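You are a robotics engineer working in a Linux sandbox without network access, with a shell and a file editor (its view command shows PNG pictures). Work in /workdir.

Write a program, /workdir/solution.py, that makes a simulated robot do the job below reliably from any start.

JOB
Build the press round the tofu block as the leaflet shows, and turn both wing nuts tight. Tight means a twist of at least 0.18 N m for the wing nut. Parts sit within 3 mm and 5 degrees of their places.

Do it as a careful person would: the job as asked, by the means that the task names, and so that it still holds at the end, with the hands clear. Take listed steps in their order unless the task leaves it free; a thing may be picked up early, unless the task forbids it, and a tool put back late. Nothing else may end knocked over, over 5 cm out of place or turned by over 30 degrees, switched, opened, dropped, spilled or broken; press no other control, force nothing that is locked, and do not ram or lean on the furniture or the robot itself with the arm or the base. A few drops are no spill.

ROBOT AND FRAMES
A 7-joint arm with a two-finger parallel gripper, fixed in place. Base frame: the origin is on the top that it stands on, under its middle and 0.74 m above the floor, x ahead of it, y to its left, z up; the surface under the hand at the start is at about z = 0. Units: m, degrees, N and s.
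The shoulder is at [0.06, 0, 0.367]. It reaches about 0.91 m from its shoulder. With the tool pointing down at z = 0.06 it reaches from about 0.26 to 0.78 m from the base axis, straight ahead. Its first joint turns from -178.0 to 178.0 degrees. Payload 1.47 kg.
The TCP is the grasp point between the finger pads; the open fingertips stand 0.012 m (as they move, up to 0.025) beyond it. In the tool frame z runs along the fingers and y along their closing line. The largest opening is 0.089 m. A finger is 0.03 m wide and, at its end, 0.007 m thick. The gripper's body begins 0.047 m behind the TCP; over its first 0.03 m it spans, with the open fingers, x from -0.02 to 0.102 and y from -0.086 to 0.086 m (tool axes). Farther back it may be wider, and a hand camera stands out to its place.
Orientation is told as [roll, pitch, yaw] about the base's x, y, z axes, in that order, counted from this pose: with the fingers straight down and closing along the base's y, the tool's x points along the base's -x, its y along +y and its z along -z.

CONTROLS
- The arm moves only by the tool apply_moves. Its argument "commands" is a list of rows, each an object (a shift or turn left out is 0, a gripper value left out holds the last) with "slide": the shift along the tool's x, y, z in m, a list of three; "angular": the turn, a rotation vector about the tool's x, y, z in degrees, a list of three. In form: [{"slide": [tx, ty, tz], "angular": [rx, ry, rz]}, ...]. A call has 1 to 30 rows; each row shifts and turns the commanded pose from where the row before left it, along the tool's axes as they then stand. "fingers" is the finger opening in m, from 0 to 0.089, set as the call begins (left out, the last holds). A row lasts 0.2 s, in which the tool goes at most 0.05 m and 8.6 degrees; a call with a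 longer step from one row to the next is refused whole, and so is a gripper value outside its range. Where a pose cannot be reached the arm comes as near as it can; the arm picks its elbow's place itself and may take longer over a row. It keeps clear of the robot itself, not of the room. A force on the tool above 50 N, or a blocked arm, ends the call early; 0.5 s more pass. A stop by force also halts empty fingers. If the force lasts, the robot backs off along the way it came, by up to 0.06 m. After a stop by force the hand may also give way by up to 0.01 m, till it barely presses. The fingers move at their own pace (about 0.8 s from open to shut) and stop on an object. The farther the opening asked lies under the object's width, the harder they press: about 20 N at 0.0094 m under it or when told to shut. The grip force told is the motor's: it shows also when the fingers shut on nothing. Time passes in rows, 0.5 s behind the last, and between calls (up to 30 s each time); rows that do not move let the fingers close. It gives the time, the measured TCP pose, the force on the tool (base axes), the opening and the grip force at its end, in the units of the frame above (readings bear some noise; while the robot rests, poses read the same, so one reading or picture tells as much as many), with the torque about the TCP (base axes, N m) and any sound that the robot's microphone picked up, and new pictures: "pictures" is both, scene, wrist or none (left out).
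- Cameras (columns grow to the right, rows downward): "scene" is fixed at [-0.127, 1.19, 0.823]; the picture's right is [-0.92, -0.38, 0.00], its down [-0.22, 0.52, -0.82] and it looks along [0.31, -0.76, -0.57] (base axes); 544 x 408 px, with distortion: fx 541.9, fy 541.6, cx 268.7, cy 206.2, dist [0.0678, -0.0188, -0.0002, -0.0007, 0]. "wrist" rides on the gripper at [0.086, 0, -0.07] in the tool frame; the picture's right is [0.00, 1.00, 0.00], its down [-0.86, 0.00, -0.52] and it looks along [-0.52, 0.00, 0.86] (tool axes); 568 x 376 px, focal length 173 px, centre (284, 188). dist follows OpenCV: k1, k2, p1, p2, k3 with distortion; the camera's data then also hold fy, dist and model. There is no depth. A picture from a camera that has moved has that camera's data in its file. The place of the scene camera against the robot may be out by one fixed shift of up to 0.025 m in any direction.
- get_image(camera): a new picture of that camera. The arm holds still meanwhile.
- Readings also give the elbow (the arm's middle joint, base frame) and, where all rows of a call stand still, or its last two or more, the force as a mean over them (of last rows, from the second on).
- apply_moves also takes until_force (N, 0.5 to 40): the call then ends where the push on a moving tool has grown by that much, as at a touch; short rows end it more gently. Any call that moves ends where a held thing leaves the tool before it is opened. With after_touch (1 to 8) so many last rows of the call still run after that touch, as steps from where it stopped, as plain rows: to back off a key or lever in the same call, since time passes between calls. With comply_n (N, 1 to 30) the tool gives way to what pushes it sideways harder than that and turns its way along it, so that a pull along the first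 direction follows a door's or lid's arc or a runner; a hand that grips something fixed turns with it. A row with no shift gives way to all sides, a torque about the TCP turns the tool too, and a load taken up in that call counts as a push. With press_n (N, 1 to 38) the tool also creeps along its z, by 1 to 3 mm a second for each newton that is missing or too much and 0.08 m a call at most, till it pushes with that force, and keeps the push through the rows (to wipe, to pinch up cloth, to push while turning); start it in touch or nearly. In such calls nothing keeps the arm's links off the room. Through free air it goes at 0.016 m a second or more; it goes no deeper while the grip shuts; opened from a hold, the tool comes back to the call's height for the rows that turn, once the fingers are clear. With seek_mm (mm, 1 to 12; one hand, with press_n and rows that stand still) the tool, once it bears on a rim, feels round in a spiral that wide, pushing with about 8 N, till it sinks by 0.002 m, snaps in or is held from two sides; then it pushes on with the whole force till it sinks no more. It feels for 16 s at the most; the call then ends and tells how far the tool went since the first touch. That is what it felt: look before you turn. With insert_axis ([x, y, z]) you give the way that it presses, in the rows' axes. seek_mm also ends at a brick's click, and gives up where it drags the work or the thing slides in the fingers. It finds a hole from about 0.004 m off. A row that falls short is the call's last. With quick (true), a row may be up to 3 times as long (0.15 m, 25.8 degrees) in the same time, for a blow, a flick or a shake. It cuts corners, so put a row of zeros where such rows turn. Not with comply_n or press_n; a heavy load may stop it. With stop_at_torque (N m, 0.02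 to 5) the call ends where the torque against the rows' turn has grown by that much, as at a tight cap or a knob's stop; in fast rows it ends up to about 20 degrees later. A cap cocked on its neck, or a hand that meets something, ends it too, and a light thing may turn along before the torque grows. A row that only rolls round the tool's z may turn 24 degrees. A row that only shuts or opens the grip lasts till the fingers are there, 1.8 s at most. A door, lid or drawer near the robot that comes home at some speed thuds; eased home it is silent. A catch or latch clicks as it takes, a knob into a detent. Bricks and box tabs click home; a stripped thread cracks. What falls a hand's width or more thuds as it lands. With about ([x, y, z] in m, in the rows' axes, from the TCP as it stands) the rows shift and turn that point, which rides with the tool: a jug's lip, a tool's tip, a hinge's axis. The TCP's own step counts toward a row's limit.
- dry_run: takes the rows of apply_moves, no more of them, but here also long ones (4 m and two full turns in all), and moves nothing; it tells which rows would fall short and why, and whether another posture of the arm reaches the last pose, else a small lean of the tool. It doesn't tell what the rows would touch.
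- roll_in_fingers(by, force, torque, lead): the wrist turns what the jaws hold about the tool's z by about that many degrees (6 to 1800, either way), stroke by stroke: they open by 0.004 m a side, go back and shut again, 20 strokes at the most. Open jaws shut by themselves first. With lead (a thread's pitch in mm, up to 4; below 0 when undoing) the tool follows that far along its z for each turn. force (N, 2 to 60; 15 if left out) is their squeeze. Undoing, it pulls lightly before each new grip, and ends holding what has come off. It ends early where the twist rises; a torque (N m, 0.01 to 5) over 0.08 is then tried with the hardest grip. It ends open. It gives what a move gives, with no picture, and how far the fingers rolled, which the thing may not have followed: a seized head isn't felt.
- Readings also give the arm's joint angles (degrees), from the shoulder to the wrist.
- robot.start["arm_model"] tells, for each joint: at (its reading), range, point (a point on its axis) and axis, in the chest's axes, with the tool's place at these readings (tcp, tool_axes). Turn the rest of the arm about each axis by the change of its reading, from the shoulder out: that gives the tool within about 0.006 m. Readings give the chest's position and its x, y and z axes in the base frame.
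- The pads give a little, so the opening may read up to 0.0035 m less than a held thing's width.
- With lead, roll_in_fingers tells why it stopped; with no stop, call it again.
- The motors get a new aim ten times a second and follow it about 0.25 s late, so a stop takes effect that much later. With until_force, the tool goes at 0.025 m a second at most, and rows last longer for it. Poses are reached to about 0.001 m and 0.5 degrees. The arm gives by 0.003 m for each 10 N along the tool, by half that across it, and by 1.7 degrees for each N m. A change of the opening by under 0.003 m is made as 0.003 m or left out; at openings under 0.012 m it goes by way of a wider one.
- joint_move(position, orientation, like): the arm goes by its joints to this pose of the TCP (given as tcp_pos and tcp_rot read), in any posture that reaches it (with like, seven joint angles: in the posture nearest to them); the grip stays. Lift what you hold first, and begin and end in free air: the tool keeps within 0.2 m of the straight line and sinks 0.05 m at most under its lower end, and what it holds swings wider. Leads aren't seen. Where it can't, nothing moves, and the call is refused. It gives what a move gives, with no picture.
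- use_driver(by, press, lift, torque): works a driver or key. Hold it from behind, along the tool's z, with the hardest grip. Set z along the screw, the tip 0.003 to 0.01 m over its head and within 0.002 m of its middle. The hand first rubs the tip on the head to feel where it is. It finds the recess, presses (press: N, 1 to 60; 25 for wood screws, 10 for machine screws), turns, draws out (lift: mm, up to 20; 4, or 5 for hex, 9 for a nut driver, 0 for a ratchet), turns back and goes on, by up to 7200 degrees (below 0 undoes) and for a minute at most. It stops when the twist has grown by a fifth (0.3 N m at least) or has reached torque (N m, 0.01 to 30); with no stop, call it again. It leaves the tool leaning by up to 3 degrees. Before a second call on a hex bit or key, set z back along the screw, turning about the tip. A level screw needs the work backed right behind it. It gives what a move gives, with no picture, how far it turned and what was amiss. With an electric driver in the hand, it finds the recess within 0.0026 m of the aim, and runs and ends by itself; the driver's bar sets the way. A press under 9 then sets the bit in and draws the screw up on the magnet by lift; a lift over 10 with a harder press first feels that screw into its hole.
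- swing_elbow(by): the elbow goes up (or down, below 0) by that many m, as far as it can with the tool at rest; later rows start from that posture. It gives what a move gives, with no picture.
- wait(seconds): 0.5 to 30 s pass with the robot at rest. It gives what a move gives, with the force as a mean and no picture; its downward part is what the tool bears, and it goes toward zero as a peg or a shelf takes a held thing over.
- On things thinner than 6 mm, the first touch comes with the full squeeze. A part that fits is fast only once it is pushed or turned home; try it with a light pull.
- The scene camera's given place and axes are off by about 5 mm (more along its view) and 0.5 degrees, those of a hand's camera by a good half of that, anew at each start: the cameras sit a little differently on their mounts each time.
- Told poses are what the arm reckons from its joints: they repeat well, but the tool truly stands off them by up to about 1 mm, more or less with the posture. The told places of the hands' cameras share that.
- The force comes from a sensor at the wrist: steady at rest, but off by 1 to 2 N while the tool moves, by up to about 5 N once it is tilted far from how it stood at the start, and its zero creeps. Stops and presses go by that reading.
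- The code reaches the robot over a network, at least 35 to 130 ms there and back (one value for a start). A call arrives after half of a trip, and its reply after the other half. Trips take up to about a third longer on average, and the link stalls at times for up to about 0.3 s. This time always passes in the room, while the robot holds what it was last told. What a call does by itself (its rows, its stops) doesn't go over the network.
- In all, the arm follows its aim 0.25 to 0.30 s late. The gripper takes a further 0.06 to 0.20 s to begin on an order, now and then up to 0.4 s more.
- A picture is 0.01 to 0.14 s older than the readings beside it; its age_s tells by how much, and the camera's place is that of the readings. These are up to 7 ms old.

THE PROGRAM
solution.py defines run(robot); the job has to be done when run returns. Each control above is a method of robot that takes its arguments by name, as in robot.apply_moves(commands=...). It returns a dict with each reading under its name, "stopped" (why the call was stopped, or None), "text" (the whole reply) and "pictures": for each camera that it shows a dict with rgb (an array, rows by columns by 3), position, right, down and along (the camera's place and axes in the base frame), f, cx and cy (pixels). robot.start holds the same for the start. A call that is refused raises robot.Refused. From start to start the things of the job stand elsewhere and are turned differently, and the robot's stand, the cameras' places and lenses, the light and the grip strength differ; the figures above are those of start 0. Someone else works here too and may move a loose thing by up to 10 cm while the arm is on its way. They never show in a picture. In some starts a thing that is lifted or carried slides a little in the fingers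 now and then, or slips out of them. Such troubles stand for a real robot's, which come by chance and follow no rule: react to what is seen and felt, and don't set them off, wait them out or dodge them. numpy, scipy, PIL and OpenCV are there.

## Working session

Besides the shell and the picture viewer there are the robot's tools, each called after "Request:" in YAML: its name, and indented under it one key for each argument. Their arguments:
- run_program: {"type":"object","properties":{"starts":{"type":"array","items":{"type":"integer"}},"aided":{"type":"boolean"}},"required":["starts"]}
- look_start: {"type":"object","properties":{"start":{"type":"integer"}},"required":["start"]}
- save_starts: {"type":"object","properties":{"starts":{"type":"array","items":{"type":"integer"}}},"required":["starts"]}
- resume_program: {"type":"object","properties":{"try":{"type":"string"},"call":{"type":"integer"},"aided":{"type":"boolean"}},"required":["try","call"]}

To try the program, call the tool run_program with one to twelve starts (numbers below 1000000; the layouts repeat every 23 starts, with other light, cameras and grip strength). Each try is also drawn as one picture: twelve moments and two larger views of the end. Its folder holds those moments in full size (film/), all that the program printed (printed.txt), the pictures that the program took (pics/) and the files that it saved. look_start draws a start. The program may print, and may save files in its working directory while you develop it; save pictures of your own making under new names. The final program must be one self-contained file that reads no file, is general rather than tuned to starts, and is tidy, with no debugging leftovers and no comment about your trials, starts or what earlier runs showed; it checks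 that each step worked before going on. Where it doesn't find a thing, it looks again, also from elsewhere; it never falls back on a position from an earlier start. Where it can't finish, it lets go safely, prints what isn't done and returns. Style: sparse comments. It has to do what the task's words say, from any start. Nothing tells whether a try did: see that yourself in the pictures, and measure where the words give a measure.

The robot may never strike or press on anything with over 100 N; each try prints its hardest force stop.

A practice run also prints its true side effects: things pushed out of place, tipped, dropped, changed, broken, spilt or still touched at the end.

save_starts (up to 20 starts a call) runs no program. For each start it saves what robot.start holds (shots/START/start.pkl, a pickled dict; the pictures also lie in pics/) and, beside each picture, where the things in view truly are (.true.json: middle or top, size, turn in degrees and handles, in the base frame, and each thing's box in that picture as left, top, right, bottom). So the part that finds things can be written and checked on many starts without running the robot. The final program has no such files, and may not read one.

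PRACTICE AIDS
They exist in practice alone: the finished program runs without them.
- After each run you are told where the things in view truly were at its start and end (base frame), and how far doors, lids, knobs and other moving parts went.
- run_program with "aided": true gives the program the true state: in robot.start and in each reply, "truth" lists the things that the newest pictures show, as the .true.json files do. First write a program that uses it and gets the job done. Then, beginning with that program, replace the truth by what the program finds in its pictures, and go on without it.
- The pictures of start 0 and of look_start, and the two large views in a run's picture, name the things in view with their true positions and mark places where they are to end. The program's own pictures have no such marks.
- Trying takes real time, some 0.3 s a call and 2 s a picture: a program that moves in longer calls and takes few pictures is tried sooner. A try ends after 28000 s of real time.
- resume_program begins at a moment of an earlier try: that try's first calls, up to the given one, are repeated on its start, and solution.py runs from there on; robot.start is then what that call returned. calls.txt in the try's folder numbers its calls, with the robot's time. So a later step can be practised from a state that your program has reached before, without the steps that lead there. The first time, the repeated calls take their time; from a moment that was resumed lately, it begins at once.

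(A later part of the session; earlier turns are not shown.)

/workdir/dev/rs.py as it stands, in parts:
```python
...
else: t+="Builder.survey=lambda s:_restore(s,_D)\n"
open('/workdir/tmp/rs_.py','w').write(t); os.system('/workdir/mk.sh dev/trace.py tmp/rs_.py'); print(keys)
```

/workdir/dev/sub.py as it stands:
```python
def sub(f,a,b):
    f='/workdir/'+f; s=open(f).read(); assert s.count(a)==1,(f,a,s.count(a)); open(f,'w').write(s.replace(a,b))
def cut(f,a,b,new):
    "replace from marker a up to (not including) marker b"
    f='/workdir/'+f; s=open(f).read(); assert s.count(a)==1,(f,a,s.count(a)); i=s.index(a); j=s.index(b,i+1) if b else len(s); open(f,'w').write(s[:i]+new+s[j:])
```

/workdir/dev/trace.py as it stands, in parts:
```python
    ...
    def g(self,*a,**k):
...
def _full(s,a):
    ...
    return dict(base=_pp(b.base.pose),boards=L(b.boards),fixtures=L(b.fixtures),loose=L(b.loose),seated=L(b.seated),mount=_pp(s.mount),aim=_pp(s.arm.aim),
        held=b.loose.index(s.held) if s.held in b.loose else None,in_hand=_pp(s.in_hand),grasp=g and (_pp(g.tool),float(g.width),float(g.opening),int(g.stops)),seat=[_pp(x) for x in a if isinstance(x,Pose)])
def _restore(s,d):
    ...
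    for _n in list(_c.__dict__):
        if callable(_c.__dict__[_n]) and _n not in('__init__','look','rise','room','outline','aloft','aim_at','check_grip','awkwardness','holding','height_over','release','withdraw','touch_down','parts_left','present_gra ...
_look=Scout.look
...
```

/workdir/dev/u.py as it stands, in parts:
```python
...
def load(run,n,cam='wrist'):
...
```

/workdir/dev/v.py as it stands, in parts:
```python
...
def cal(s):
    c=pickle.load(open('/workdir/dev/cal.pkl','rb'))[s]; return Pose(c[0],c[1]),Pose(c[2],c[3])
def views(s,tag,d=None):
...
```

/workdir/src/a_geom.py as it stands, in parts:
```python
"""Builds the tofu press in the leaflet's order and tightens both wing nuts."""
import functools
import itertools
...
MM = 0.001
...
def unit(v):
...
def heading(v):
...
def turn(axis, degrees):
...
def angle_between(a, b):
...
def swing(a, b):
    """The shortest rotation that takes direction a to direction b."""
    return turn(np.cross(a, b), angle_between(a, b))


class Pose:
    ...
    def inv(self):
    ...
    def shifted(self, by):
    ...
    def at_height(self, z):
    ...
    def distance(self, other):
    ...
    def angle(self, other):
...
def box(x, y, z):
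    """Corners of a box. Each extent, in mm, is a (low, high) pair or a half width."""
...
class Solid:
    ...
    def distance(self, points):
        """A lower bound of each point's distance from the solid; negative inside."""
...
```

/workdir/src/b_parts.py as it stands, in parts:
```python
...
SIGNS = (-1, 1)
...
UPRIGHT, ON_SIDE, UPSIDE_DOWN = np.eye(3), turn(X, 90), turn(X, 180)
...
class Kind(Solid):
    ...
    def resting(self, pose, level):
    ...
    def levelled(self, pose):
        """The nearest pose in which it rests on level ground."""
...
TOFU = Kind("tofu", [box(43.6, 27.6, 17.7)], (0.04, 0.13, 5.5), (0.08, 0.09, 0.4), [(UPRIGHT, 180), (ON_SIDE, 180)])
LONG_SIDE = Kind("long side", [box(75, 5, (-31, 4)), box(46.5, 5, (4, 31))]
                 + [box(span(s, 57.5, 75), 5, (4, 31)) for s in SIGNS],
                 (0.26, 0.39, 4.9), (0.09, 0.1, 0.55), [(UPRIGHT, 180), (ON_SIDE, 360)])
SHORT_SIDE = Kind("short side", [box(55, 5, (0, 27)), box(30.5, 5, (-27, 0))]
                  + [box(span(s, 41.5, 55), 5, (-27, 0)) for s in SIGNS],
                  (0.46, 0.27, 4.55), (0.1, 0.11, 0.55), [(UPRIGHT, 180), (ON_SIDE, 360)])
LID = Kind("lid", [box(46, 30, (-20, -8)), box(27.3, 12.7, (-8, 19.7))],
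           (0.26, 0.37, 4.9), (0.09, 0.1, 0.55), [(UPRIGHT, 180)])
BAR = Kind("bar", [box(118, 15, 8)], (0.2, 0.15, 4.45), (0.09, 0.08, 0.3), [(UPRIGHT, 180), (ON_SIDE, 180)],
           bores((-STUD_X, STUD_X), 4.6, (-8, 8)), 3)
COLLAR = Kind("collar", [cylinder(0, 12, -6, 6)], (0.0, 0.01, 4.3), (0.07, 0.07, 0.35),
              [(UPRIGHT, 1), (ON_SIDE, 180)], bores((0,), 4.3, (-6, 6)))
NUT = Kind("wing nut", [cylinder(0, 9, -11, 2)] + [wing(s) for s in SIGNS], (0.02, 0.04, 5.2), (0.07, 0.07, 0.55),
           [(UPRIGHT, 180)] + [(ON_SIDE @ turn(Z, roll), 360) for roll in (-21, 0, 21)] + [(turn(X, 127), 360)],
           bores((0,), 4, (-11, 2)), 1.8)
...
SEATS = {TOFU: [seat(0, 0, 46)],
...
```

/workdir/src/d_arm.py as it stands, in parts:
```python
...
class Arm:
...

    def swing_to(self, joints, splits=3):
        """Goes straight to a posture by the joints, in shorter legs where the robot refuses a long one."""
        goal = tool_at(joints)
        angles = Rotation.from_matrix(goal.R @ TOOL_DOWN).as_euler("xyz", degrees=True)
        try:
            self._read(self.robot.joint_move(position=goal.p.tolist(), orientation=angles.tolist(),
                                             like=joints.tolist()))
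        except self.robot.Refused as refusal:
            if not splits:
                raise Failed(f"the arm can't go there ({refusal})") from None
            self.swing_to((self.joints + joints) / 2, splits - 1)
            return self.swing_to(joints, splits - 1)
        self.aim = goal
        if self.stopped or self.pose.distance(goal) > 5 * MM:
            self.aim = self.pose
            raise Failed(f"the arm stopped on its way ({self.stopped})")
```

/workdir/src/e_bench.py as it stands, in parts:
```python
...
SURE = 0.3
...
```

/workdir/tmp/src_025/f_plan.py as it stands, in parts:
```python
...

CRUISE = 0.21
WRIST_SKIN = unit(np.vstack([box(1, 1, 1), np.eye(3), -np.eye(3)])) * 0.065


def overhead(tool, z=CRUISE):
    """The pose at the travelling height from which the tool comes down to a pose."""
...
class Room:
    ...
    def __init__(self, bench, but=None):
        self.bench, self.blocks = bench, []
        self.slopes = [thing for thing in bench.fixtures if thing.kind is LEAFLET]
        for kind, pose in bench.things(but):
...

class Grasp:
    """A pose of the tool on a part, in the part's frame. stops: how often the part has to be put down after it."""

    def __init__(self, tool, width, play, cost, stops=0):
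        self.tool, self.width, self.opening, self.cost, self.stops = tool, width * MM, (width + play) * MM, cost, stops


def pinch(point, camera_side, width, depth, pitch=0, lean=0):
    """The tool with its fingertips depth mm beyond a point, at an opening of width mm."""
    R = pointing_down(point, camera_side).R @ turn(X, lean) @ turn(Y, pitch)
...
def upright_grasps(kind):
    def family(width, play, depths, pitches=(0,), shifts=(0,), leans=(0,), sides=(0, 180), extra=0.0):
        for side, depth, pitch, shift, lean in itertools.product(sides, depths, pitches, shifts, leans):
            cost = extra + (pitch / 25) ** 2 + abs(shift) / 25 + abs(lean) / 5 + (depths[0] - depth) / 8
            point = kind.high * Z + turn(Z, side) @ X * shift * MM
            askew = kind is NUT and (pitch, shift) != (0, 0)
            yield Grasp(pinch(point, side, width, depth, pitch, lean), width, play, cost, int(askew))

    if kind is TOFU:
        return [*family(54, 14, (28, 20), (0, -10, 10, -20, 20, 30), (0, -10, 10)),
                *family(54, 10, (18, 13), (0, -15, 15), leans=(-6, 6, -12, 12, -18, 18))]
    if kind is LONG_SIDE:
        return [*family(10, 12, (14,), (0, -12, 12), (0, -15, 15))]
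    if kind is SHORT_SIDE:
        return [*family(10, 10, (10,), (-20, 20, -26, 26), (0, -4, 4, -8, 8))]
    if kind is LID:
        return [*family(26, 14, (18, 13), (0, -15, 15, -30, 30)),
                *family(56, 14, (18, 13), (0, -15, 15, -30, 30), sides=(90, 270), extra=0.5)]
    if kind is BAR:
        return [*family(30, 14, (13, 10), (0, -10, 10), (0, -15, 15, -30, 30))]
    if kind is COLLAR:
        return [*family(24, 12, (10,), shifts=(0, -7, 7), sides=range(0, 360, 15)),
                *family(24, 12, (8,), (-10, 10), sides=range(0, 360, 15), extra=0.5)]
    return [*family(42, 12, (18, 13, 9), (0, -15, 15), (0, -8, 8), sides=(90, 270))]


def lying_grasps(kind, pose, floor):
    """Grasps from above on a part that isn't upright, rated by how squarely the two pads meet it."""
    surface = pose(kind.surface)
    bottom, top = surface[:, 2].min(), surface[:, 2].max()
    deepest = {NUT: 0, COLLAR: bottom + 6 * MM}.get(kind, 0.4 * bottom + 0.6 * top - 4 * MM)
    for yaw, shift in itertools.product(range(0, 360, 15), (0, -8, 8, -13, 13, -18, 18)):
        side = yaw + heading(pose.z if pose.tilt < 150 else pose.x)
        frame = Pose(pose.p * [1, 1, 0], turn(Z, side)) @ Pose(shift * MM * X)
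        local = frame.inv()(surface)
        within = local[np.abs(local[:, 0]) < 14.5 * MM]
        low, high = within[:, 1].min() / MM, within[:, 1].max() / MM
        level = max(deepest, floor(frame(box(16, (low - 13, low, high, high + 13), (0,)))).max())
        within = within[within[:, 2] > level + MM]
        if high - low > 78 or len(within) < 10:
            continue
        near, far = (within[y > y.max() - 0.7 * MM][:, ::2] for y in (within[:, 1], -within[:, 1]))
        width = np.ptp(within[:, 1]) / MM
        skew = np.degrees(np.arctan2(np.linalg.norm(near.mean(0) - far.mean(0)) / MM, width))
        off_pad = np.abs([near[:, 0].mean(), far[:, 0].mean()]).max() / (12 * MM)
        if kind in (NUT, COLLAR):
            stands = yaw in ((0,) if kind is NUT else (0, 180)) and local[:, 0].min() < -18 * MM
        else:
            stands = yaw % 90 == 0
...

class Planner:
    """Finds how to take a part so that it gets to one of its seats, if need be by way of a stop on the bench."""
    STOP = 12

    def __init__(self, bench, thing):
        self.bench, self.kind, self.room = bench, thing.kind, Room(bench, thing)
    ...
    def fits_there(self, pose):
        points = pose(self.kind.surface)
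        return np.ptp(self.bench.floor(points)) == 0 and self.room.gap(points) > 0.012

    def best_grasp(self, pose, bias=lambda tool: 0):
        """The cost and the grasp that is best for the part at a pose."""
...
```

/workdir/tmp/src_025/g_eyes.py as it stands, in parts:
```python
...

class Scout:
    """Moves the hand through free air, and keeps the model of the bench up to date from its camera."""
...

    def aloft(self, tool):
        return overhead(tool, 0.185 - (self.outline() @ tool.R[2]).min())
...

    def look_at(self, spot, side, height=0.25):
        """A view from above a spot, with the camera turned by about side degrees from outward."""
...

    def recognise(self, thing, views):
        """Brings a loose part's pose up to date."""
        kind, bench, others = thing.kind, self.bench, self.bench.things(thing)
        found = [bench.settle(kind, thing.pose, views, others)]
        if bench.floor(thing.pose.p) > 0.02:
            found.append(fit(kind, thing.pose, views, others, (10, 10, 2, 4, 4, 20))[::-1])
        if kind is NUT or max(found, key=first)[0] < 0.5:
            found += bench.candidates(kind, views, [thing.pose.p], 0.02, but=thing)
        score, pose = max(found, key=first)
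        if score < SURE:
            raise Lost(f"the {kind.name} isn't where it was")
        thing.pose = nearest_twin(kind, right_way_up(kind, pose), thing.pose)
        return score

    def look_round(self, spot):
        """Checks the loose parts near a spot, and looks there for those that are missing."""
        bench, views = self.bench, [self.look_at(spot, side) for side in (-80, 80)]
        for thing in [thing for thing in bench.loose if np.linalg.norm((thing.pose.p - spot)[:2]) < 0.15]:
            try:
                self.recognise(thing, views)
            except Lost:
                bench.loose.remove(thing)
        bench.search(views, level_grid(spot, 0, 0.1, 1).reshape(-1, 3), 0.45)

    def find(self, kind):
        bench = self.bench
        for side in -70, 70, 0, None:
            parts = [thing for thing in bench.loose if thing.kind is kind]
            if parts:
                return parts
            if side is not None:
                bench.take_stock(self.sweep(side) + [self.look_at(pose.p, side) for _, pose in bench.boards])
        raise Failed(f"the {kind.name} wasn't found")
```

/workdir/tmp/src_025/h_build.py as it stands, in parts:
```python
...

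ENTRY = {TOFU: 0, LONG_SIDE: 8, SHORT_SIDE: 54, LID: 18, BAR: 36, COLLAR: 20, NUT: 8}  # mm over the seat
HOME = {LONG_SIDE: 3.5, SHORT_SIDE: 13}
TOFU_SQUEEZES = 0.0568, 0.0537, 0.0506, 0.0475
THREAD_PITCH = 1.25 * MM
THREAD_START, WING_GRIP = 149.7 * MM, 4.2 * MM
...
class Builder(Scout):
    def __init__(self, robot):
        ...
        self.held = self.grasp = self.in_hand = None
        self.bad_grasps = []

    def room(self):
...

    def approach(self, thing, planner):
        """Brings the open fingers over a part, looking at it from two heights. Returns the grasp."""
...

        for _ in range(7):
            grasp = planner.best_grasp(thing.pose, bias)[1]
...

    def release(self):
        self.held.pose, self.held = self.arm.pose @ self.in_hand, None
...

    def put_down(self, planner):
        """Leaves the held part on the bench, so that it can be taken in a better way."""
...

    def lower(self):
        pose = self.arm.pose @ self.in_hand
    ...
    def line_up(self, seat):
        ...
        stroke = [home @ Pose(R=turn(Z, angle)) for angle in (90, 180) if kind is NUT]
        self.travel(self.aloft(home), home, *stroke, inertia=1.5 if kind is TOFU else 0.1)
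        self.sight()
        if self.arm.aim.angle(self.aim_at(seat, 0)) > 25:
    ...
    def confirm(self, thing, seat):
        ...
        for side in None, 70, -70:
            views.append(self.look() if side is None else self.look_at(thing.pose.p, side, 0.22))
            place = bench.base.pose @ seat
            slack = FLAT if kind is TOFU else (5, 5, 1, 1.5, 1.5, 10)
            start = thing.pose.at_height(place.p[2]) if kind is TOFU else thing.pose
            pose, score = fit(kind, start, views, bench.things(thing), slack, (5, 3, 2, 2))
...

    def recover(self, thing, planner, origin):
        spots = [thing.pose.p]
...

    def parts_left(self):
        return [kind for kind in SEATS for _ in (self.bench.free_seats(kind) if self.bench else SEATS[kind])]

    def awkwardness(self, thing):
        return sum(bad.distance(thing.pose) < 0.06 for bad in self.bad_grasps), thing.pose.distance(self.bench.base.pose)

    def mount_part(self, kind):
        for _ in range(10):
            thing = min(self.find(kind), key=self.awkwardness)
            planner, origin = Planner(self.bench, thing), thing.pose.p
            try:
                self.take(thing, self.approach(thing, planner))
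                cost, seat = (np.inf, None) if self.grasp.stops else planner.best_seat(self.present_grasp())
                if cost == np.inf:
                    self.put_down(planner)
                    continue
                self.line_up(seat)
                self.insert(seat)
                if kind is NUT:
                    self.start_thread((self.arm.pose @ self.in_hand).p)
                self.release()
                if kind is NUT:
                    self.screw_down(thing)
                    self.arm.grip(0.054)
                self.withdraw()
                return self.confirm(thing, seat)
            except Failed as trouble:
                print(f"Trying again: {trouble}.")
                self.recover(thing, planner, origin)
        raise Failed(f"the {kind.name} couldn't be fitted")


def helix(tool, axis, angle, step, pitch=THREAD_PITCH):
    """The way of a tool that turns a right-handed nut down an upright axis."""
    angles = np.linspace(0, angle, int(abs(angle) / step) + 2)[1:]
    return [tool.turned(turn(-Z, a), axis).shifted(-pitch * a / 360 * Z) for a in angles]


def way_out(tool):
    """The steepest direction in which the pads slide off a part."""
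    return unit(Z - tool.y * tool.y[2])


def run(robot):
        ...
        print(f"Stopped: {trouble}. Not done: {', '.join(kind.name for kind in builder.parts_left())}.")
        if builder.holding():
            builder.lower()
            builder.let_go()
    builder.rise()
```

```bash
cd /workdir; cat > tmp/ed.py <<'E'
import sys; sys.path.insert(0,'/workdir/dev')
from sub import *
f='src/f_plan.py'
cut(f,'class Grasp:','def pinch','''class Grasp:
    """A pose of the tool on a part, in the part's frame. A direct one is fit for bringing the part to its seat."""

    def __init__(self, tool, width, play, cost, direct):
        self.tool, self.width, self.opening = tool, width * MM, (width + play) * MM
        self.cost, self.direct = cost, direct


''')
sub(f,'''            askew = kind is NUT and (pitch, shift) != (0, 0)
            yield Grasp(pinch(point, side, width, depth, pitch, lean), width, play, cost, int(askew))

    if kind is TOFU:
        return [*family(54, 14, (28, 20), (0, -10, 10, -20, 20, 30), (0, -10, 10)),
                *family(54, 10, (18, 13), (0, -15, 15), leans=(-6, 6, -12, 12, -18, 18))]
''','''            direct = kind is not NUT or pitch == shift == 0
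            yield Grasp(pinch(point, side, width, depth, pitch), width, play, cost, direct)

    def leaning(half, depth, leans):
        """One pad meets the block's top edge, the tip of the other one its far face."""
        for side, pitch, lean, sign in itertools.product((0, 180), (0, -10, 10), leans, SIGNS):
            cos, sin = np.cos(np.radians(lean)), np.sin(np.radians(lean))
            width, middle = 2 * half * cos + depth * sin, (kind.high - depth / 2 * MM) * Z
            tool = pinch(middle, side, width, depth / 2 * cos - half * sin, pitch, sign * lean)
            yield Grasp(tool, width, 8, lean / 5 + (pitch / 20) ** 2, True)

    if kind is TOFU:
        return [*family(55, 12, (28,), (0, -10, 10, -20, 20, 30), (0, -10, 10)), *leaning(27.6, 28, (0, 4, 15, 19, 22))]
''')
sub(f,'''shifts=(0,), leans=(0,), sides=(0, 180), extra=0.0):
        for side, depth, pitch, shift, lean in itertools.product(sides, depths, pitches, shifts, leans):
            cost = extra + (pitch / 25) ** 2 + abs(shift) / 25 + abs(lean) / 5 + (depths[0] - depth) / 8''',
'''shifts=(0,), sides=(0, 180), extra=0.0):
        for side, depth, pitch, shift in itertools.product(sides, depths, pitches, shifts):
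            cost = extra + (pitch / 25) ** 2 + abs(shift) / 25 + (depths[0] - depth) / 8''')
cut(f,'def lying_grasps','class Planner','''def closing_lines(kind, pose):
    if kind in (NUT, COLLAR):
        start = heading(pose.z if LEVEL < pose.tilt < 180 - LEVEL else pose.x)
        return [turn(Z, start + yaw) @ Y for yaw in range(0, 360, 15)]
    return [sign * axis for axis in pose.R.T for sign in SIGNS if abs(axis[2]) < 0.75]


def lying_grasps(kind, pose, floor):
    """Grasps on a part however it lies, rated by how squarely and fully the two pads meet it."""
    surface, small = pose(kind.surface), kind in (NUT, COLLAR)
    shifts = np.array([0, -8, 8, -13, 13, -18, 18]) * MM if small else np.linspace(-0.6, 0.6, 9) * kind.radius
    pitches = (0, -15, 15, -30, 30) if small else range(-60, 61, 15)
    for line, shift in itertools.product(closing_lines(kind, pose), shifts):
        up = unit(Z - line * line[2])
        frame = Pose(pose.p, np.stack([np.cross(line, up), line, up], 1)) @ Pose(shift * X)
        column = frame.inv()(surface)
        column = column[np.abs(column[:, 0]) < 15 * MM]
        if not len(column) or np.ptp(column[:, 1]) > 0.095:
            continue
        low, high = column.min(0), column.max(0)
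        level = max(low[2], high[2] - {COLLAR: 18, TOFU: 28, BAR: 22}.get(kind, 45) * MM)
        for pitch in pitches:
            tips = frame @ pointing_down(Z * (level + 15 * MM * np.sin(np.radians(abs(pitch)))), 0)
            tips = tips @ Pose(R=turn(Y, pitch))
            corners = tips(box(15, (-1, 0, 1), (0,))) + np.outer([low[1] - 0.012, 0, high[1] + 0.012] * 2, line)
            tips = tips.shifted(up * max(0, (floor(corners) - corners[:, 2]).max()) / up[2])
            local = tips.inv()(surface) / MM
            within = local[(np.abs(local[:, 0]) < 14.5) & (local[:, 2] < -1)]
            if len(within) < 10 or np.ptp(within[:, 1]) > 78 or local[np.abs(local[:, 0]) < 35, 2].min() < -62:
                continue
            near, far = (within[y > y.max() - 0.7][:, ::2] for y in (within[:, 1], -within[:, 1]))
            width = np.ptp(within[:, 1])
            skew = np.degrees(np.arctan2(np.linalg.norm(near.mean(0) - far.mean(0)), width))
            off_pad = max(abs(near[:, 0].mean()), abs(far[:, 0].mean())) / 12
            cost = (skew / 15) ** 2 + abs(shift) / 0.05
            cost += 2 * off_pad ** 4 + (pitch / 20) ** 2 if small else (8 / min(len(near), len(far))) ** 2 + (pitch / 60) ** 2
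            if skew < 32:
                tool = tips @ Pose([0, (within[:, 1].max() - width / 2) * MM, -fingertip(width * MM)])
                yield Grasp(pose.inv() @ tool, width, 10, cost, False)


def ways_down(kind, grasp):
    """How a part held so can be put down to advantage: what that costs, which of its directions is up when it is
    let go, and which is up once it has come to rest."""
    stances = [(0, Z)] + [(0, -Z)] * (kind in REVERSIBLE) + [(STOP, X), (STOP, -X)] * (kind in (LONG_SIDE, SHORT_SIDE))
    hand = grasp.tool(np.vstack([finger_skin(round(grasp.width / MM)), HOUSING]))
    for cost, up in stances:
        slant = angle_between(up, -grasp.tool.z)
        tipped = [(tilt, turn(np.cross(grasp.tool.z, up), tilt) @ up)
                  for tilt in range(0, RIGHTS_ITSELF.get(kind, 0) + 1, 4) if 0 <= slant - tilt < 75]
        clear = [(cost + tilt / 10 + ((slant - tilt) / 60) ** 4, tip, up) for tilt, tip in tipped
                 if (hand @ tip).min() > (kind.corners @ tip).min() - 2 * MM]
        yield from sorted(clear, key=first)[:5]


''')
sub(f,'''    STOP = 12

''','\n')
sub(f,'CRUISE = 0.21\n','''CRUISE = 0.21
LEVEL = 30  # the tilt up to which a part counts as upright
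RIGHTS_ITSELF = {NUT: 32, COLLAR: 40, TOFU: 48, BAR: 52, LID: 56}  # the tilt from which a part falls upright
STOP = 12  # the cost of putting a part down and taking it anew
''')
sub(f,'points = pose(self.kind.surface)\n        return np.ptp','points = pose(self.kind.surface[::3])\n        return np.ptp')
cut(f,'    def best_grasp',None,'''    def best_grasp(self, pose, bias=lambda tool: 0, best=np.inf):
        """The cost and the grasp that is best for the part at a pose."""
        def onward(grasp):
            seated = self.best_seat(grasp)[0] if grasp.direct else np.inf
            if seated < STOP:
                return seated
            return STOP + min((cost for cost, _, _ in ways_down(self.kind, grasp)), default=3 * STOP)

        chosen, upright = None, upright_grasps(self.kind) if pose.tilt < 2 * LEVEL else []
        for least, choice in (0, upright), (STOP, lying_grasps(self.kind, pose, self.bench.floor)):
            for cost, grasp in sorted(((g.cost + bias(pose @ g.tool), g) for g in choice), key=first) if least < best else ():
                if cost + least >= best:
                    break
                cost += 0 if grasp.direct else onward(grasp)
                if cost < best:
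                    cost += self.room.cost(pose @ grasp.tool, grasp.width, grasp.opening)
                if cost < best and grasp.direct:
                    cost += onward(grasp)
                if cost < best:
                    best, chosen = cost, grasp
        return best, chosen

    def stop(self, grasp, pose):
        """How to put down a part that is held at a pose, and how it will then rest."""
        ways = sorted(ways_down(self.kind, grasp), key=first)
        for choice in [way for way in ways if way[0] < STOP], [way for way in ways if way[0] >= STOP], [(0, pose.R[2], pose.R[2])]:
            options = []
            for spot, yaw, (cost, *ups) in itertools.product(self.spots, range(0, 360, 15), choice):
                put = turn(Z, yaw) @ swing(ups[0], Z)
                put, rest = (self.kind.resting(Pose(spot, R), spot[2]) for R in (put, swing(put @ ups[1], Z) @ put))
                if self.fits_there(rest):
                    cost += self.room.cost(put.shifted(2 * MM * Z) @ grasp.tool, grasp.opening)
                    options.append((cost, put, right_way_up(self.kind, rest)))
            best, chosen = np.inf, None
            for cost, put, rest in sorted(options, key=first)[:20]:
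                cost += self.room.cost(overhead(put @ grasp.tool), grasp.opening)
                onward, next_grasp = self.best_grasp(rest, best=best - cost) if cost < best else (0, None)
                if next_grasp:
                    best, chosen = cost + onward, (put, rest)
            if chosen:
                return chosen
        raise Failed(f"there is no place to put the {self.kind.name} down")
''')
sub('src/a_geom.py','''    return turn(np.cross(a, b), angle_between(a, b))''','''    return turn(np.cross(a, b) + 1e-9 * np.cross(a, [1, 2, 3]), angle_between(a, b))''')

f='src/g_eyes.py'
cut(f,'    def aloft','    def look_at','''    def aloft(self, tool, level=HIGH):
        return overhead(tool, level - (self.outline() @ tool.R[2]).min())

    def rise(self, level=HIGH):
        arm = self.arm
        for sidestep in 0, 0, 4 * MM:
            top = self.aloft(arm.aim, level)
            if arm.aim.p[2] > top.p[2] - 5 * MM:
                return
            start = arm.aim.shifted(sidestep * unit((top.p - SHOULDER) * [1, 1, 0]))
            clear = start.at_height(max(start.p[2], top.p[2] - (level - LOW)))
            if arm.follow(steps(start, clear, 0.02) + steps(clear, self.aloft(start, level), 0.02)):
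                return
        raise Failed(f"the hand can't be lifted ({arm.stopped})")

    def risk(self, route):
        """How near a way by the joints takes the hand to things, or how far astray; 0 where it is safe."""
        room, outline = self.room(), self.outline()
        tools = [tool_at(q) for a, b in zip(route, route[1:]) for q in np.linspace(a, b, int(np.abs(b - a).max() / 2) + 6)]
        ends = tools[0], tools[-1]
        tight = max(0.015 - room.gap(tool(outline)) for tool in tools[1:-1]) - max(0.015 - room.gap(tool(outline)) for tool in ends)
        wide = max(min(tool.p[2] - 0.33, reach_of(tool.p) - 0.5) for tool in tools)
        low = min(tool.p[2] for tool in ends) - 0.015 - min(tool.p[2] for tool in tools)
        tipped = max(tool.z[2] for tool in tools) - max(tool.z[2] for tool in ends) - 0.4
        return 10 * max(tight, 0) + max(wide, 0) + max(low, 0) + max(tipped, 0)

    def travel(self, goal, *then, inertia=0.3, level=HIGH):
        """Goes to a pose over the top of everything, in a posture that also suits the poses that come next."""
        arm, above = self.arm, self.aloft(goal, level)
        self.rise(level)
        stations = [above, goal, *then]
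        path = [above] + [tool for a, b in zip(stations, stations[1:]) for tool in steps(a, b, 0.06, 50)]
        joints = posture_for(path, arm.joints, inertia)
        safe = not self.risk([arm.joints, joints])
        if level < HIGH and not (safe and self.room().gap(above(self.outline())) > 8 * MM):
            return self.travel(goal, *then, inertia=inertia)
        arrived = safe and arm.swing_to(joints)
        for rank in range(3):
            arrived = arrived or all(map(arm.swing_to, sorted(joint_routes(arm.joints, joints), key=self.risk)[rank][1:]))
        if not arrived:
            raise Failed("the arm finds no way there")
        if goal.distance(above) > MM:
            arm.move(goal, 0.025)

''')
sub(f,'class Scout:','''LOW, HIGH = 0.1, 0.185  # travelling heights: over the loose parts, and over the studs too


class Scout:''')
cut(f,'    def recognise',None,'''    def recognise(self, thing, views):
        """Brings a loose part's pose up to date."""
        kind, bench, others = thing.kind, self.bench, self.bench.things(thing)
        found = [bench.settle(kind, thing.pose, views, others)]
        if kind is NUT:
            found += bench.candidates(kind, kind.rests, views, bench.on_floor(thing.pose.p[None]), 0.02, thing)
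        if max(found, key=first)[0] < 0.5:
            found += bench.rummage(kind, views, thing.pose.p, 0.02, thing)
        score, pose = max(found, key=first)
        if score < SURE or fit(kind, pose, views[-1:], others, reaches=(2, 2))[1] < 0.8 * SURE:
            raise Lost(f"the {kind.name} isn't where it was")
        thing.pose = nearest_twin(kind, pose, thing.pose)
        return score

    def look_round(self, spot):
        """Checks the loose parts near a spot, and looks there for those that are missing."""
        bench, views = self.bench, [self.look_at(spot, side) for side in (-80, 80)]
        for thing in [thing for thing in bench.loose if np.linalg.norm((thing.pose.p - spot)[:2]) < 0.15]:
            score, pose = bench.settle(*thing, views, bench.things(thing))
            if score > 0.4:
                thing.pose = pose
            else:
                bench.loose.remove(thing)
        for kind in filter(bench.missing, SEATS):
            found = bench.rummage(kind, views, spot, 0.16)[:bench.missing(kind)]
            bench.loose += [Thing(kind, pose) for score, pose in found if score > 0.4]

    def find(self, kind):
        """The loose parts of a kind. Those that are missing are searched for all over the table."""
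        bench = self.bench
        for _, place in [bench.base] + bench.boards:
            if bench.missing(kind):
                self.look_round(place.p)
        for side in -70, 70, 0:
            if bench.missing(kind):
                bench.take_stock(self.sweep(side) + [self.look_at(pose.p, side) for _, pose in bench.boards])
            if any(thing.kind is kind for thing in bench.loose):
                return [thing for thing in bench.loose if thing.kind is kind]
        raise Failed(f"the {kind.name} wasn't found")
''')
f='src/d_arm.py'
cut(f,'    def swing_to',None,'''    def swing_to(self, joints, splits=3):
        """Goes straight to a posture by the joints, in shorter legs where the robot refuses a long one.

        Tells whether the robot found a way."""
        goal = tool_at(joints)
        angles = Rotation.from_matrix(goal.R @ TOOL_DOWN).as_euler("xyz", degrees=True)
        try:
            self._read(self.robot.joint_move(position=goal.p.tolist(), orientation=angles.tolist(),
                                             like=joints.tolist()))
        except self.robot.Refused:
            return splits > 0 and all(self.swing_to(q, splits - 1) for q in ((self.joints + joints) / 2, joints))
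        self.aim = goal
        if self.stopped or self.pose.distance(goal) > 5 * MM:
            self.aim = self.pose
            raise Failed(f"the arm stopped on its way ({self.stopped})")
        return True
''')

f='src/h_build.py'
sub(f,'ENTRY = {TOFU: 0,','ENTRY = {TOFU: 8,')
sub(f,'TOFU_SQUEEZES = 0.0568, 0.0537, 0.0506, 0.0475\n','TOFU_SQUEEZE = 3.6  # N\n')
cut(f,'        if kind is TOFU:\n            self.squeeze_gently()','    def release','''        if kind is TOFU:
            self.squeeze_gently(grasp.width)
        else:
            arm.grip(grasp.width - 0.014)
        if arm.opening > grasp.width + 5 * MM:
            arm.grip(grasp.opening)
            raise Failed(f"the fingers didn't shut on the {kind.name}")
        self.held, self.in_hand = thing, arm.pose.inv() @ thing.pose
        self.grasp, self.as_planned = grasp, kind is TOFU or arm.opening > grasp.width - 5 * MM
        if not arm.shift(0.016 * Z, 4 * MM, until_force=15) and arm.force[2] < -10:
            self.release()
            raise Failed(f"the {kind.name} doesn't come up")
        self.inspect_grip(self.look())
        self.bad_grasps.pop()

    def squeeze_gently(self, width):
        for step in range(5):
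            self.arm.rest(5, fingers=width + (1.8 - 3.1 * step) * MM)
            squeeze = self.arm.squeeze
            self.arm.rest(2)
            if step > 1 and (squeeze + self.arm.squeeze) / 2 > TOFU_SQUEEZE:
                break

    def holding(self):
        return bool(self.held) and self.arm.squeeze > 1 and self.arm.opening > 2 * MM

    def inspect_grip(self, view):
        """Finds how the held part sits between the pads."""
        thing, tool = self.held, self.arm.pose
        if not self.holding():
            raise Lost(f"the {thing.kind.name} isn't in the fingers")
        thing.pose, score = tool @ self.in_hand, 0
        if thing.kind is not TOFU:
            thing.pose, score = fit_in_hand(*thing, view)
        self.in_hand = tool.inv() @ thing.pose
        return score

    def present_grasp(self):
        width, direct = self.arm.opening, self.grasp.direct and self.as_planned
        return Grasp(self.in_hand.inv(), width / MM, (self.grasp.opening - width) / MM, 0, direct)

''')
sub(f,'        self.bad_grasps = []\n','        self.bad_grasps, self.as_planned = [], True\n')
cut(f,'    def put_down','    def lower','''    def put_down(self):
        """Leaves the held part on the bench, so that it can be taken in a better way."""
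        arm, thing = self.arm, self.held
        put, rest = Planner(self.bench, thing).stop(self.present_grasp(), arm.pose @ self.in_hand)
        tool = put @ self.in_hand.inv()
        self.travel(tool.shifted(0.04 * Z), tool, level=LOW)
        self.inspect_grip(self.look())
        if thing.kind not in RIGHTS_ITSELF:
            arm.move((put @ self.in_hand.inv()).shifted(0.025 * Z))
        self.lower()
        self.let_go()
        thing.pose = rest

''')
sub(f,'''        self.travel(self.aloft(home), home, *stroke, inertia=1.5 if kind is TOFU else 0.1)
''','''        above = self.aloft(self.aim_at(seat, entry + 0.03), LOW)
        self.travel(above, home, *stroke, inertia=1.5 if kind is TOFU else 0.1, level=LOW)
''')
sub(f,'''            views.append(self.look() if side is None else self.look_at(thing.pose.p, side, 0.22))
''','''            views.append(self.look() if side is None else self.look_at(thing.pose.p, side, 0.22))
            if side:
                self.locate_base(views[-1], [thing])
''')
sub(f,'start = thing.pose.at_height(place.p[2]) if','start = kind.levelled(thing.pose).at_height(place.p[2]) if')
cut(f,'    def recover','    def parts_left','''    def recover(self, thing):
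        """Frees the hand after a mishap, and finds out what has become of the part."""
        if self.holding():
            return self.put_down()
        spots = [thing.pose.p]
        if self.held:
            self.release()
            spots = [thing.pose.p + 0.04 * unit(spots[0] - thing.pose.p), (spots[0] + thing.pose.p) / 2]
        self.rise()
        self.arm.grip(WIDE_OPEN)
        if thing in self.bench.loose:
            self.bench.loose.remove(thing)
        for spot in spots:
            if self.bench.missing(thing.kind):
                self.look_round(spot)

''')
cut(f,'    def awkwardness','def helix','''    def awkwardness(self, thing):
        cost = Planner(self.bench, thing).best_grasp(thing.pose, self.distrust)[0]
        return cost == np.inf, self.bench.floor(thing.pose.p) < 0.02, cost + 5 * thing.pose.distance(self.bench.base.pose)

    def attempt(self, thing):
        """Takes a part to its seat, or else to a place where it can be taken in a better way."""
        planner = Planner(self.bench, thing)
        self.take(thing, self.approach(thing, planner))
        grasp = self.present_grasp()
        cost, seat = planner.best_seat(grasp) if grasp.direct else (np.inf, None)
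        if cost == np.inf:
            return self.put_down()
        self.line_up(seat)
        self.insert(seat)
        if thing.kind is NUT:
            self.start_thread((self.arm.pose @ self.in_hand).p)
        self.release()
        if thing.kind is NUT:
            self.screw_down(thing)
            self.arm.grip(0.054)
        self.withdraw()
        self.confirm(thing, seat)

    def mount_part(self, kind):
        thing = None
        for _ in range(16):
            parts = self.find(kind)
            thing = thing if thing in parts else min(parts, key=self.awkwardness)
            for step in self.attempt, self.recover, self.recover:
                try:
                    step(thing)
                    break
                except Failed as trouble:
                    print(f"Trying again: {trouble}.")
            if thing in self.bench.seated:
                return
            if self.held:
                break
        raise Failed(f"the {kind.name} couldn't be fitted")


''')
cut(f,'def way_out','def run','')
cut(f,'    def approach','        for _ in range(7)','''    def distrust(self, tool):
        return 4 * sum(bad.angle(tool) < 8 and bad.distance(tool) < 0.01 for bad in self.bad_grasps)

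    def approach(self, thing, planner):
        """Brings the open fingers over a part, looking at it from two heights. Returns the grasp."""
        arm, views, last = self.arm, [], None

        def bias(tool):
            return self.distrust(tool) + (last.angle(tool) / 20 + last.distance(tool) / 0.03 if last else 0)

''')
sub(f,'''        if builder.holding():
            builder.lower()
            builder.let_go()
    builder.rise()''','''        if builder.holding():
            builder.lower()
            builder.let_go()
    with contextlib.suppress(Failed):
        builder.rise()''')
sub('src/a_geom.py','import functools','import contextlib\nimport functools')
# ---- trace
f='dev/trace.py'
sub(f,'int(g.stops)','bool(g.direct)')
sub(f,"'__init__','look',","'__init__','risk','distrust','look',")
E
python3 tmp/ed.py; ./mk.sh dev/trace.py
cat > dev/st.py <<'E'
from v import *
def states(run): return pickle.load(open(f'/workdir/runs/{run.replace("_","_start")}/states.pkl','rb'))
def bench_of(d):
    L=lambda ts:[Thing(globals()[k],Pose(*p)) for k,p in ts]; b=Bench(Pose(*d['base']))
    b.boards,b.fixtures,b.loose,b.seated=L(d['boards']),L(d['fixtures']),L(d['loose']),L(d['seated']); return b
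def sg(pose,g): return f"{'D' if g.direct else 'i'} w{g.width*1000:.0f} c{g.cost:.1f} at {(g.tool.p*1000).round()} slant {angle_between((pose@g.tool).z,-Z):.0f} cam{(pose@g.tool).x[2]:+.1f}"
def chain(b,th):
    import time; t=time.time(); pose=th.pose; out=[]
    for _ in range(5):
        P=Planner(b,th); c,g=P.best_grasp(pose)
        if g is None: out.append('NONE'); break
        out.append(f'{c:.1f} '+sg(pose,g))
        if g.direct and P.best_seat(g)[0]<np.inf: break
        try: put,pose=P.stop(g,pose)
        except Failed as e: out.append(str(e)); break
        out.append(f'-> {(put.p*1000).round()} tilt {put.tilt:.0f} slant {angle_between((put@g.tool).z,-Z):.0f} |')
    return ' '.join(' '.join(out).replace('. ',' ').replace('.]',']').split())+f' ({time.time()-t:.1f}s)'
E
cat > dev/t25.py <<'E'
from st import *
for run in sys.argv[1:]:
    S=states(run); b=bench_of(S[min(S)])
    for th in b.loose:
        if th.kind not in(LONG_SIDE,SHORT_SIDE,BAR): print(run,th.kind.name,round(th.pose.tilt),chain(b,th))
E
cd dev; export OMP_NUM_THREADS=1 OPENBLAS_NUM_THREADS=1; python3 t25.py 025_1 025_2 025_7
```

```text
025_1 tofu 0 5.6 D w61 c3.8 at [-0 -5 19] slant 19 cam-0.0 (0.6s)
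025_1 collar 0 0.4 D w24 c0.0 at [ 0 0 21] slant 0 cam+0.0 (0.7s)
025_1 collar 0 0.5 D w24 c0.0 at [ 0 0 21] slant 0 cam-0.0 (0.6s)
025_1 wing nut 84 16.7 i w42 c0.2 at [ 0 14 9] slant 0 cam-0.0 -> [137 332 14] tilt 28 slant 56 | 0.5 D w42 c0.0 at [ 0 0 17] slant 0 cam+0.0 (3.5s)
025_1 wing nut 85 15.4 i w42 c0.7 at [ 1 17 16] slant 15 cam-0.3 -> [137 332 13] tilt 12 slant 58 | 0.5 D w42 c0.0 at [ 0 0 17] slant 0 cam+0.0 (2.2s)
025_1 lid 0 1.7 D w56 c0.9 at [-0 -1 23] slant 15 cam+0.3 (0.2s)
025_2 tofu 0 2.0 D w55 c0.6 at [ 9 -0 12] slant 10 cam+0.2 (0.3s)
025_2 lid 0 1.0 D w26 c0.0 at [ 0 0 27] slant 0 cam+0.0 (0.0s)
025_2 collar 87 15.7 i w20 c0.8 at [ -1 29 -13] slant 15 cam-0.3 -> [419 220 10] tilt 156 slant 54 | 0.3 D w24 c0.0 at [ 0 0 21] slant 0 cam-0.0 (5.5s)
025_2 collar 0 0.5 D w24 c0.0 at [ 0 0 21] slant 0 cam+0.0 (0.6s)
025_2 wing nut 98 16.3 i w5 c0.6 at [ 0 32 1] slant 15 cam-0.3 -> [419 220 14] tilt 28 slant 57 | 0.3 D w42 c0.0 at [ 0 0 17] slant 0 cam-0.0 (1.9s)
025_2 wing nut 91 15.8 i w42 c0.7 at [-0 19 14] slant 15 cam-0.3 -> [419 220 13] tilt 20 slant 56 | 0.3 D w42 c0.0 at [ 0 0 17] slant 0 cam-0.0 (1.9s)
025_7 tofu 0 1.9 D w55 c1.0 at [-12 0 12] slant 20 cam+0.3 (0.3s)
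025_7 lid 0 0.6 D w26 c0.0 at [ 0 0 27] slant 0 cam+0.0 (0.0s)
025_7 collar 0 2.5 D w24 c0.7 at [ 2 2 23] slant 10 cam-0.2 (0.2s)
025_7 collar 0 0.3 D w24 c0.0 at [ 0 0 21] slant 0 cam+0.0 (1.3s)
025_7 wing nut 88 19.3 i w42 c1.4 at [ 1 24 13] slant 15 cam+0.3 -> [363 208 24] tilt 32 slant 71 | 0.4 D w42 c0.0 at [ 0 0 17] slant 0 cam+0.0 (1.6s)
025_7 wing nut 90 15.2 i w42 c0.8 at [ 1 18 14] slant 15 cam-0.3 -> [363 208 23] tilt 16 slant 59 | 0.4 D w42 c0.0 at [ 0 0 17] slant 0 cam+0.0 (2.2s)
```

```bash
cd /workdir; cat > tmp/ed.py <<'E'
import sys; sys.path.insert(0,'/workdir/dev')
from sub import *
f='src/f_plan.py'
cut(f,'def lying_grasps','def ways_down','''def rate_pinch(points, flat_faces):
    """How two pads meet a part whose surface points are given in mm from the middle of the fingertips.

    Returns a cost for meeting it askew, at a slope or barely, the middle of the grip and its width."""
    def between_pads(margin):
        return points[(np.abs(points[:, 0]) < 15 + margin) & (points[:, 2] < max(margin, -1))]

    within = between_pads(-2)
    if len(within) < 10 or np.ptp(within[:, 1]) > 78 or points[np.abs(points[:, 0]) < 35, 2].min() < -62:
        return np.inf, 0, 0
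    near, far = (within[y > y.max() - 0.7][:, ::2] for y in (within[:, 1], -within[:, 1]))
    width = np.ptp(within[:, 1])
    skew = np.degrees(np.arctan2(np.linalg.norm(near.mean(0) - far.mean(0)), width))
    slope = np.ptp(between_pads(2)[:, 1]) - width
    barely = 8 / min(len(near), len(far)) if flat_faces else np.abs([near[:, 0].mean(), far[:, 0].mean()]).max() / 12
    return (skew / 15) ** 2 + (slope / 1.5) ** 2 + barely ** 4, within[:, 1].max() - width / 2, width


def lying_grasps(kind, pose, floor):
    """Grasps on a part however it lies."""
    surface, small = pose(kind.surface), kind in (NUT, COLLAR)
    shifts = np.arange(-20, 21, 4) * MM if small else np.linspace(-0.6, 0.6, 9) * kind.radius
    pitches = (0, -15, 15, -30, 30) if small else range(-60, 61, 15)
    for line, shift in itertools.product(closing_lines(kind, pose), shifts):
        up = unit(Z - line * line[2])
        frame = Pose(pose.p, np.stack([np.cross(line, up), line, up], 1)) @ Pose(shift * X)
        column = frame.inv()(surface)
        column = column[np.abs(column[:, 0]) < 15 * MM]
        if not len(column) or np.ptp(column[:, 1]) > 0.095:
            continue
        low, high = column.min(0), column.max(0)
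        level = max(low[2], high[2] - {COLLAR: 18, TOFU: 28, BAR: 22}.get(kind, 45) * MM)
        for pitch in pitches:
            tips = frame @ pointing_down(Z * (level + 15 * MM * np.sin(np.radians(abs(pitch)))), 0)
            tips = tips @ Pose(R=turn(Y, pitch))
            corners = tips(box(15, (low[1] / MM - 12, low[1] / MM, high[1] / MM, high[1] / MM + 12), (0,)))
            tips = tips.shifted(up * max(0, (floor(corners) - corners[:, 2]).max()) / up[2])
            cost, middle, width = rate_pinch(tips.inv()(surface) / MM, not small)
            if cost < 8:
                tool = pose.inv() @ tips @ Pose([0, middle * MM, -fingertip(width * MM)])
                yield Grasp(tool, width, 10, cost + abs(shift) / 0.05 + (pitch / (9 if small else 60)) ** 2, False)


''')
E
python3 tmp/ed.py; cat > dev/t26.py <<'E'
from st import *
S=states('025_9'); b=bench_of(S[min(S)])
rng=np.random.default_rng(int(sys.argv[1]))
for kind,Rs in ((LONG_SIDE,[ON_SIDE,ON_SIDE,turn(X,70),turn(X,45),UPSIDE_DOWN]),(SHORT_SIDE,[ON_SIDE,ON_SIDE,turn(X,110)]),(LID,[turn(X,122),turn(Y,124),UPSIDE_DOWN]),(BAR,[ON_SIDE]),(TOFU,[ON_SIDE]),(COLLAR,[ON_SIDE]),(NUT,[turn(X,127),ON_SIDE@turn(Z,21)])):
    th=[t for t in b.loose if t.kind is kind][0]; old=th.pose
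    for R in Rs:
        th.pose=kind.resting(Pose([0.3,-0.45,0],turn(Z,rng.uniform(0,360))@R),0)
        print(kind.name,round(th.pose.tilt),chain(b,th))
    th.pose=old
E
cd dev; export OMP_NUM_THREADS=1 OPENBLAS_NUM_THREADS=1; (python3 t25.py 025_2 025_7 | grep 'nut\|collar 8' > ../tmp/o1 &  python3 t26.py 0; wait; cat ../tmp/o1)
```

```text
long side 90 25.5 i w62 c0.4 at [10 20 0] slant 30 cam-0.5 -> [408 251 75] tilt 90 slant 60 | 13.2 i w10 c0.6 at [58 0 18] slant 45 cam+0.7 -> [408 251 31] tilt 0 slant 45 | 0.4 D w10 c0.0 at [ 0 0 42] slant 0 cam+0.0 (2.5s)
long side 90 25.5 i w62 c0.8 at [14 20 0] slant 45 cam+0.7 -> [ 308 -149 85] tilt 90 slant 45 | 13.0 i w10 c0.6 at [58 -0 18] slant 45 cam-0.7 -> [408 251 31] tilt 0 slant 45 | 0.4 D w10 c0.0 at [ 0 0 42] slant 0 cam+0.0 (2.3s)
long side 70 48.2 i w62 c0.0 at [ 0 20 0] slant 20 cam-0.0 -> [158 351 15] tilt 70 slant 20 | 29.2 i w62 c2.5 at [31 23 -0] slant 25 cam-0.2 -> [ 383 -124 85] tilt 90 slant 75 | 14.1 i w10 c0.3 at [-59 -0 12] slant 30 cam-0.5 -> [408 251 31] tilt 0 slant 60 | 0.4 D w10 c0.0 at [ 0 0 42] slant 0 cam+0.0 (2.2s)
long side 45 NONE (0.1s)
long side 180 26.1 i w10 c0.9 at [-37 -0 -15] slant 30 cam+0.5 -> [408 176 75] tilt 90 slant 60 | 13.1 i w10 c0.7 at [-58 -0 18] slant 45 cam-0.7 -> [408 251 31] tilt 0 slant 45 | 0.4 D w10 c0.0 at [ 0 0 42] slant 0 cam+0.0 (2.2s)
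short side 90 25.5 i w54 c0.9 at [-16 21 0] slant 45 cam+0.7 -> [ 308 -149 65] tilt 90 slant 45 | 13.1 i w10 c0.7 at [-38 -0 18] slant 45 cam-0.7 -> [158 426 27] tilt 0 slant 45 | 1.3 D w10 c1.0 at [13 -0 41] slant 20 cam-0.3 (3.6s)
short side 90 25.5 i w54 c0.4 at [11 22 0] slant 30 cam-0.5 -> [358 -49 65] tilt 90 slant 60 | 13.5 i w10 c1.1 at [38 0 8] slant 45 cam-0.7 -> [158 426 27] tilt 0 slant 45 | 1.3 D w10 c1.0 at [-13 0 41] slant 20 cam-0.3 (3.4s)
short side 110 32.2 i w54 c7.0 at [20 26 -0] slant 36 cam-0.5 -> [358 -49 65] tilt 90 slant 60 | 13.5 i w10 c1.1 at [38 0 8] slant 45 cam-0.7 -> [158 426 27] tilt 0 slant 45 | 1.3 D w10 c1.0 at [-13 0 41] slant 20 cam-0.3 (3.3s)
lid 122 16.6 i w55 c1.2 at [-0 29 21] slant 45 cam+0.7 -> [408 176 29] tilt 20 slant 57 | 0.6 D w26 c0.0 at [ 0 0 27] slant 0 cam-0.0 (2.0s)
lid 124 16.9 i w40 c0.9 at [-28 -3 -0] slant 37 cam+0.2 -> [158 426 40] tilt 24 slant 66 | 0.5 D w26 c0.0 at [ 0 0 27] slant 0 cam-0.0 (1.9s)
lid 180 22.1 i w60 c1.4 at [-36 -0 -4] slant 60 cam+0.9 -> [408 176 49] tilt 56 slant 64 | 0.6 D w26 c0.0 at [ 0 0 27] slant 0 cam-0.0 (0.7s)
bar 90 16.3 i w16 c0.3 at [ 6 21 0] slant 15 cam-0.3 -> [333 26 38] tilt 152 slant 62 | 0.7 D w30 c0.0 at [ 0 0 20] slant 0 cam-0.0 (1.7s)
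tofu 90 16.1 i w35 c0.0 at [ 0 24 -0] slant 0 cam+0.0 -> [ 383 -124 39] tilt 152 slant 62 | 2.5 D w55 c1.0 at [12 -0 12] slant 20 cam+0.3 (5.3s)
collar 90 16.2 i w24 c0.1 at [-0 19 4] slant 0 cam+0.0 -> [ 383 -124 21] tilt 32 slant 58 | 0.5 D w24 c0.0 at [ 0 0 21] slant 0 cam-0.0 (5.3s)
wing nut 127 30.7 i w39 c13.9 at [-0 23 -2] slant 30 cam-0.5 -> [ 383 -124 24] tilt 32 slant 65 | 0.5 D w42 c0.0 at [ 0 0 17] slant 0 cam+0.0 (2.0s)
wing nut 90 17.5 i w40 c1.5 at [ 5 14 4] slant 0 cam-0.0 -> [ 383 -124 24] tilt 28 slant 62 | 0.5 D w42 c0.0 at [ 0 0 17] slant 0 cam+0.0 (1.7s)
025_2 collar 87 16.1 i w13 c0.0 at [-1 25 1] slant 0 cam-0.0 -> [419 220 12] tilt 40 slant 47 | 0.3 D w24 c0.0 at [ 0 0 21] slant 0 cam+0.0 (5.7s)
025_2 wing nut 98 18.7 i w41 c1.7 at [ 4 20 13] slant 0 cam+0.0 -> [419 220 14] tilt 32 slant 66 | 0.3 D w42 c0.0 at [ 0 0 17] slant 0 cam-0.0 (2.1s)
025_2 wing nut 91 16.5 i w42 c0.1 at [-0 15 4] slant 0 cam-0.0 -> [419 220 14] tilt 28 slant 63 | 0.3 D w42 c0.0 at [ 0 0 17] slant 0 cam+0.0 (1.9s)
025_7 wing nut 88 21.2 i w42 c3.1 at [ 1 17 10] slant 15 cam+0.3 -> [363 208 24] tilt 32 slant 71 | 0.4 D w42 c0.0 at [ 0 0 17] slant 0 cam+0.0 (1.8s)
025_7 wing nut 90 16.1 i w42 c0.2 at [ 1 15 4] slant 0 cam-0.0 -> [363 208 24] tilt 32 slant 58 | 0.4 D w42 c0.0 at [ 0 0 17] slant 0 cam+0.0 (1.8s)
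```

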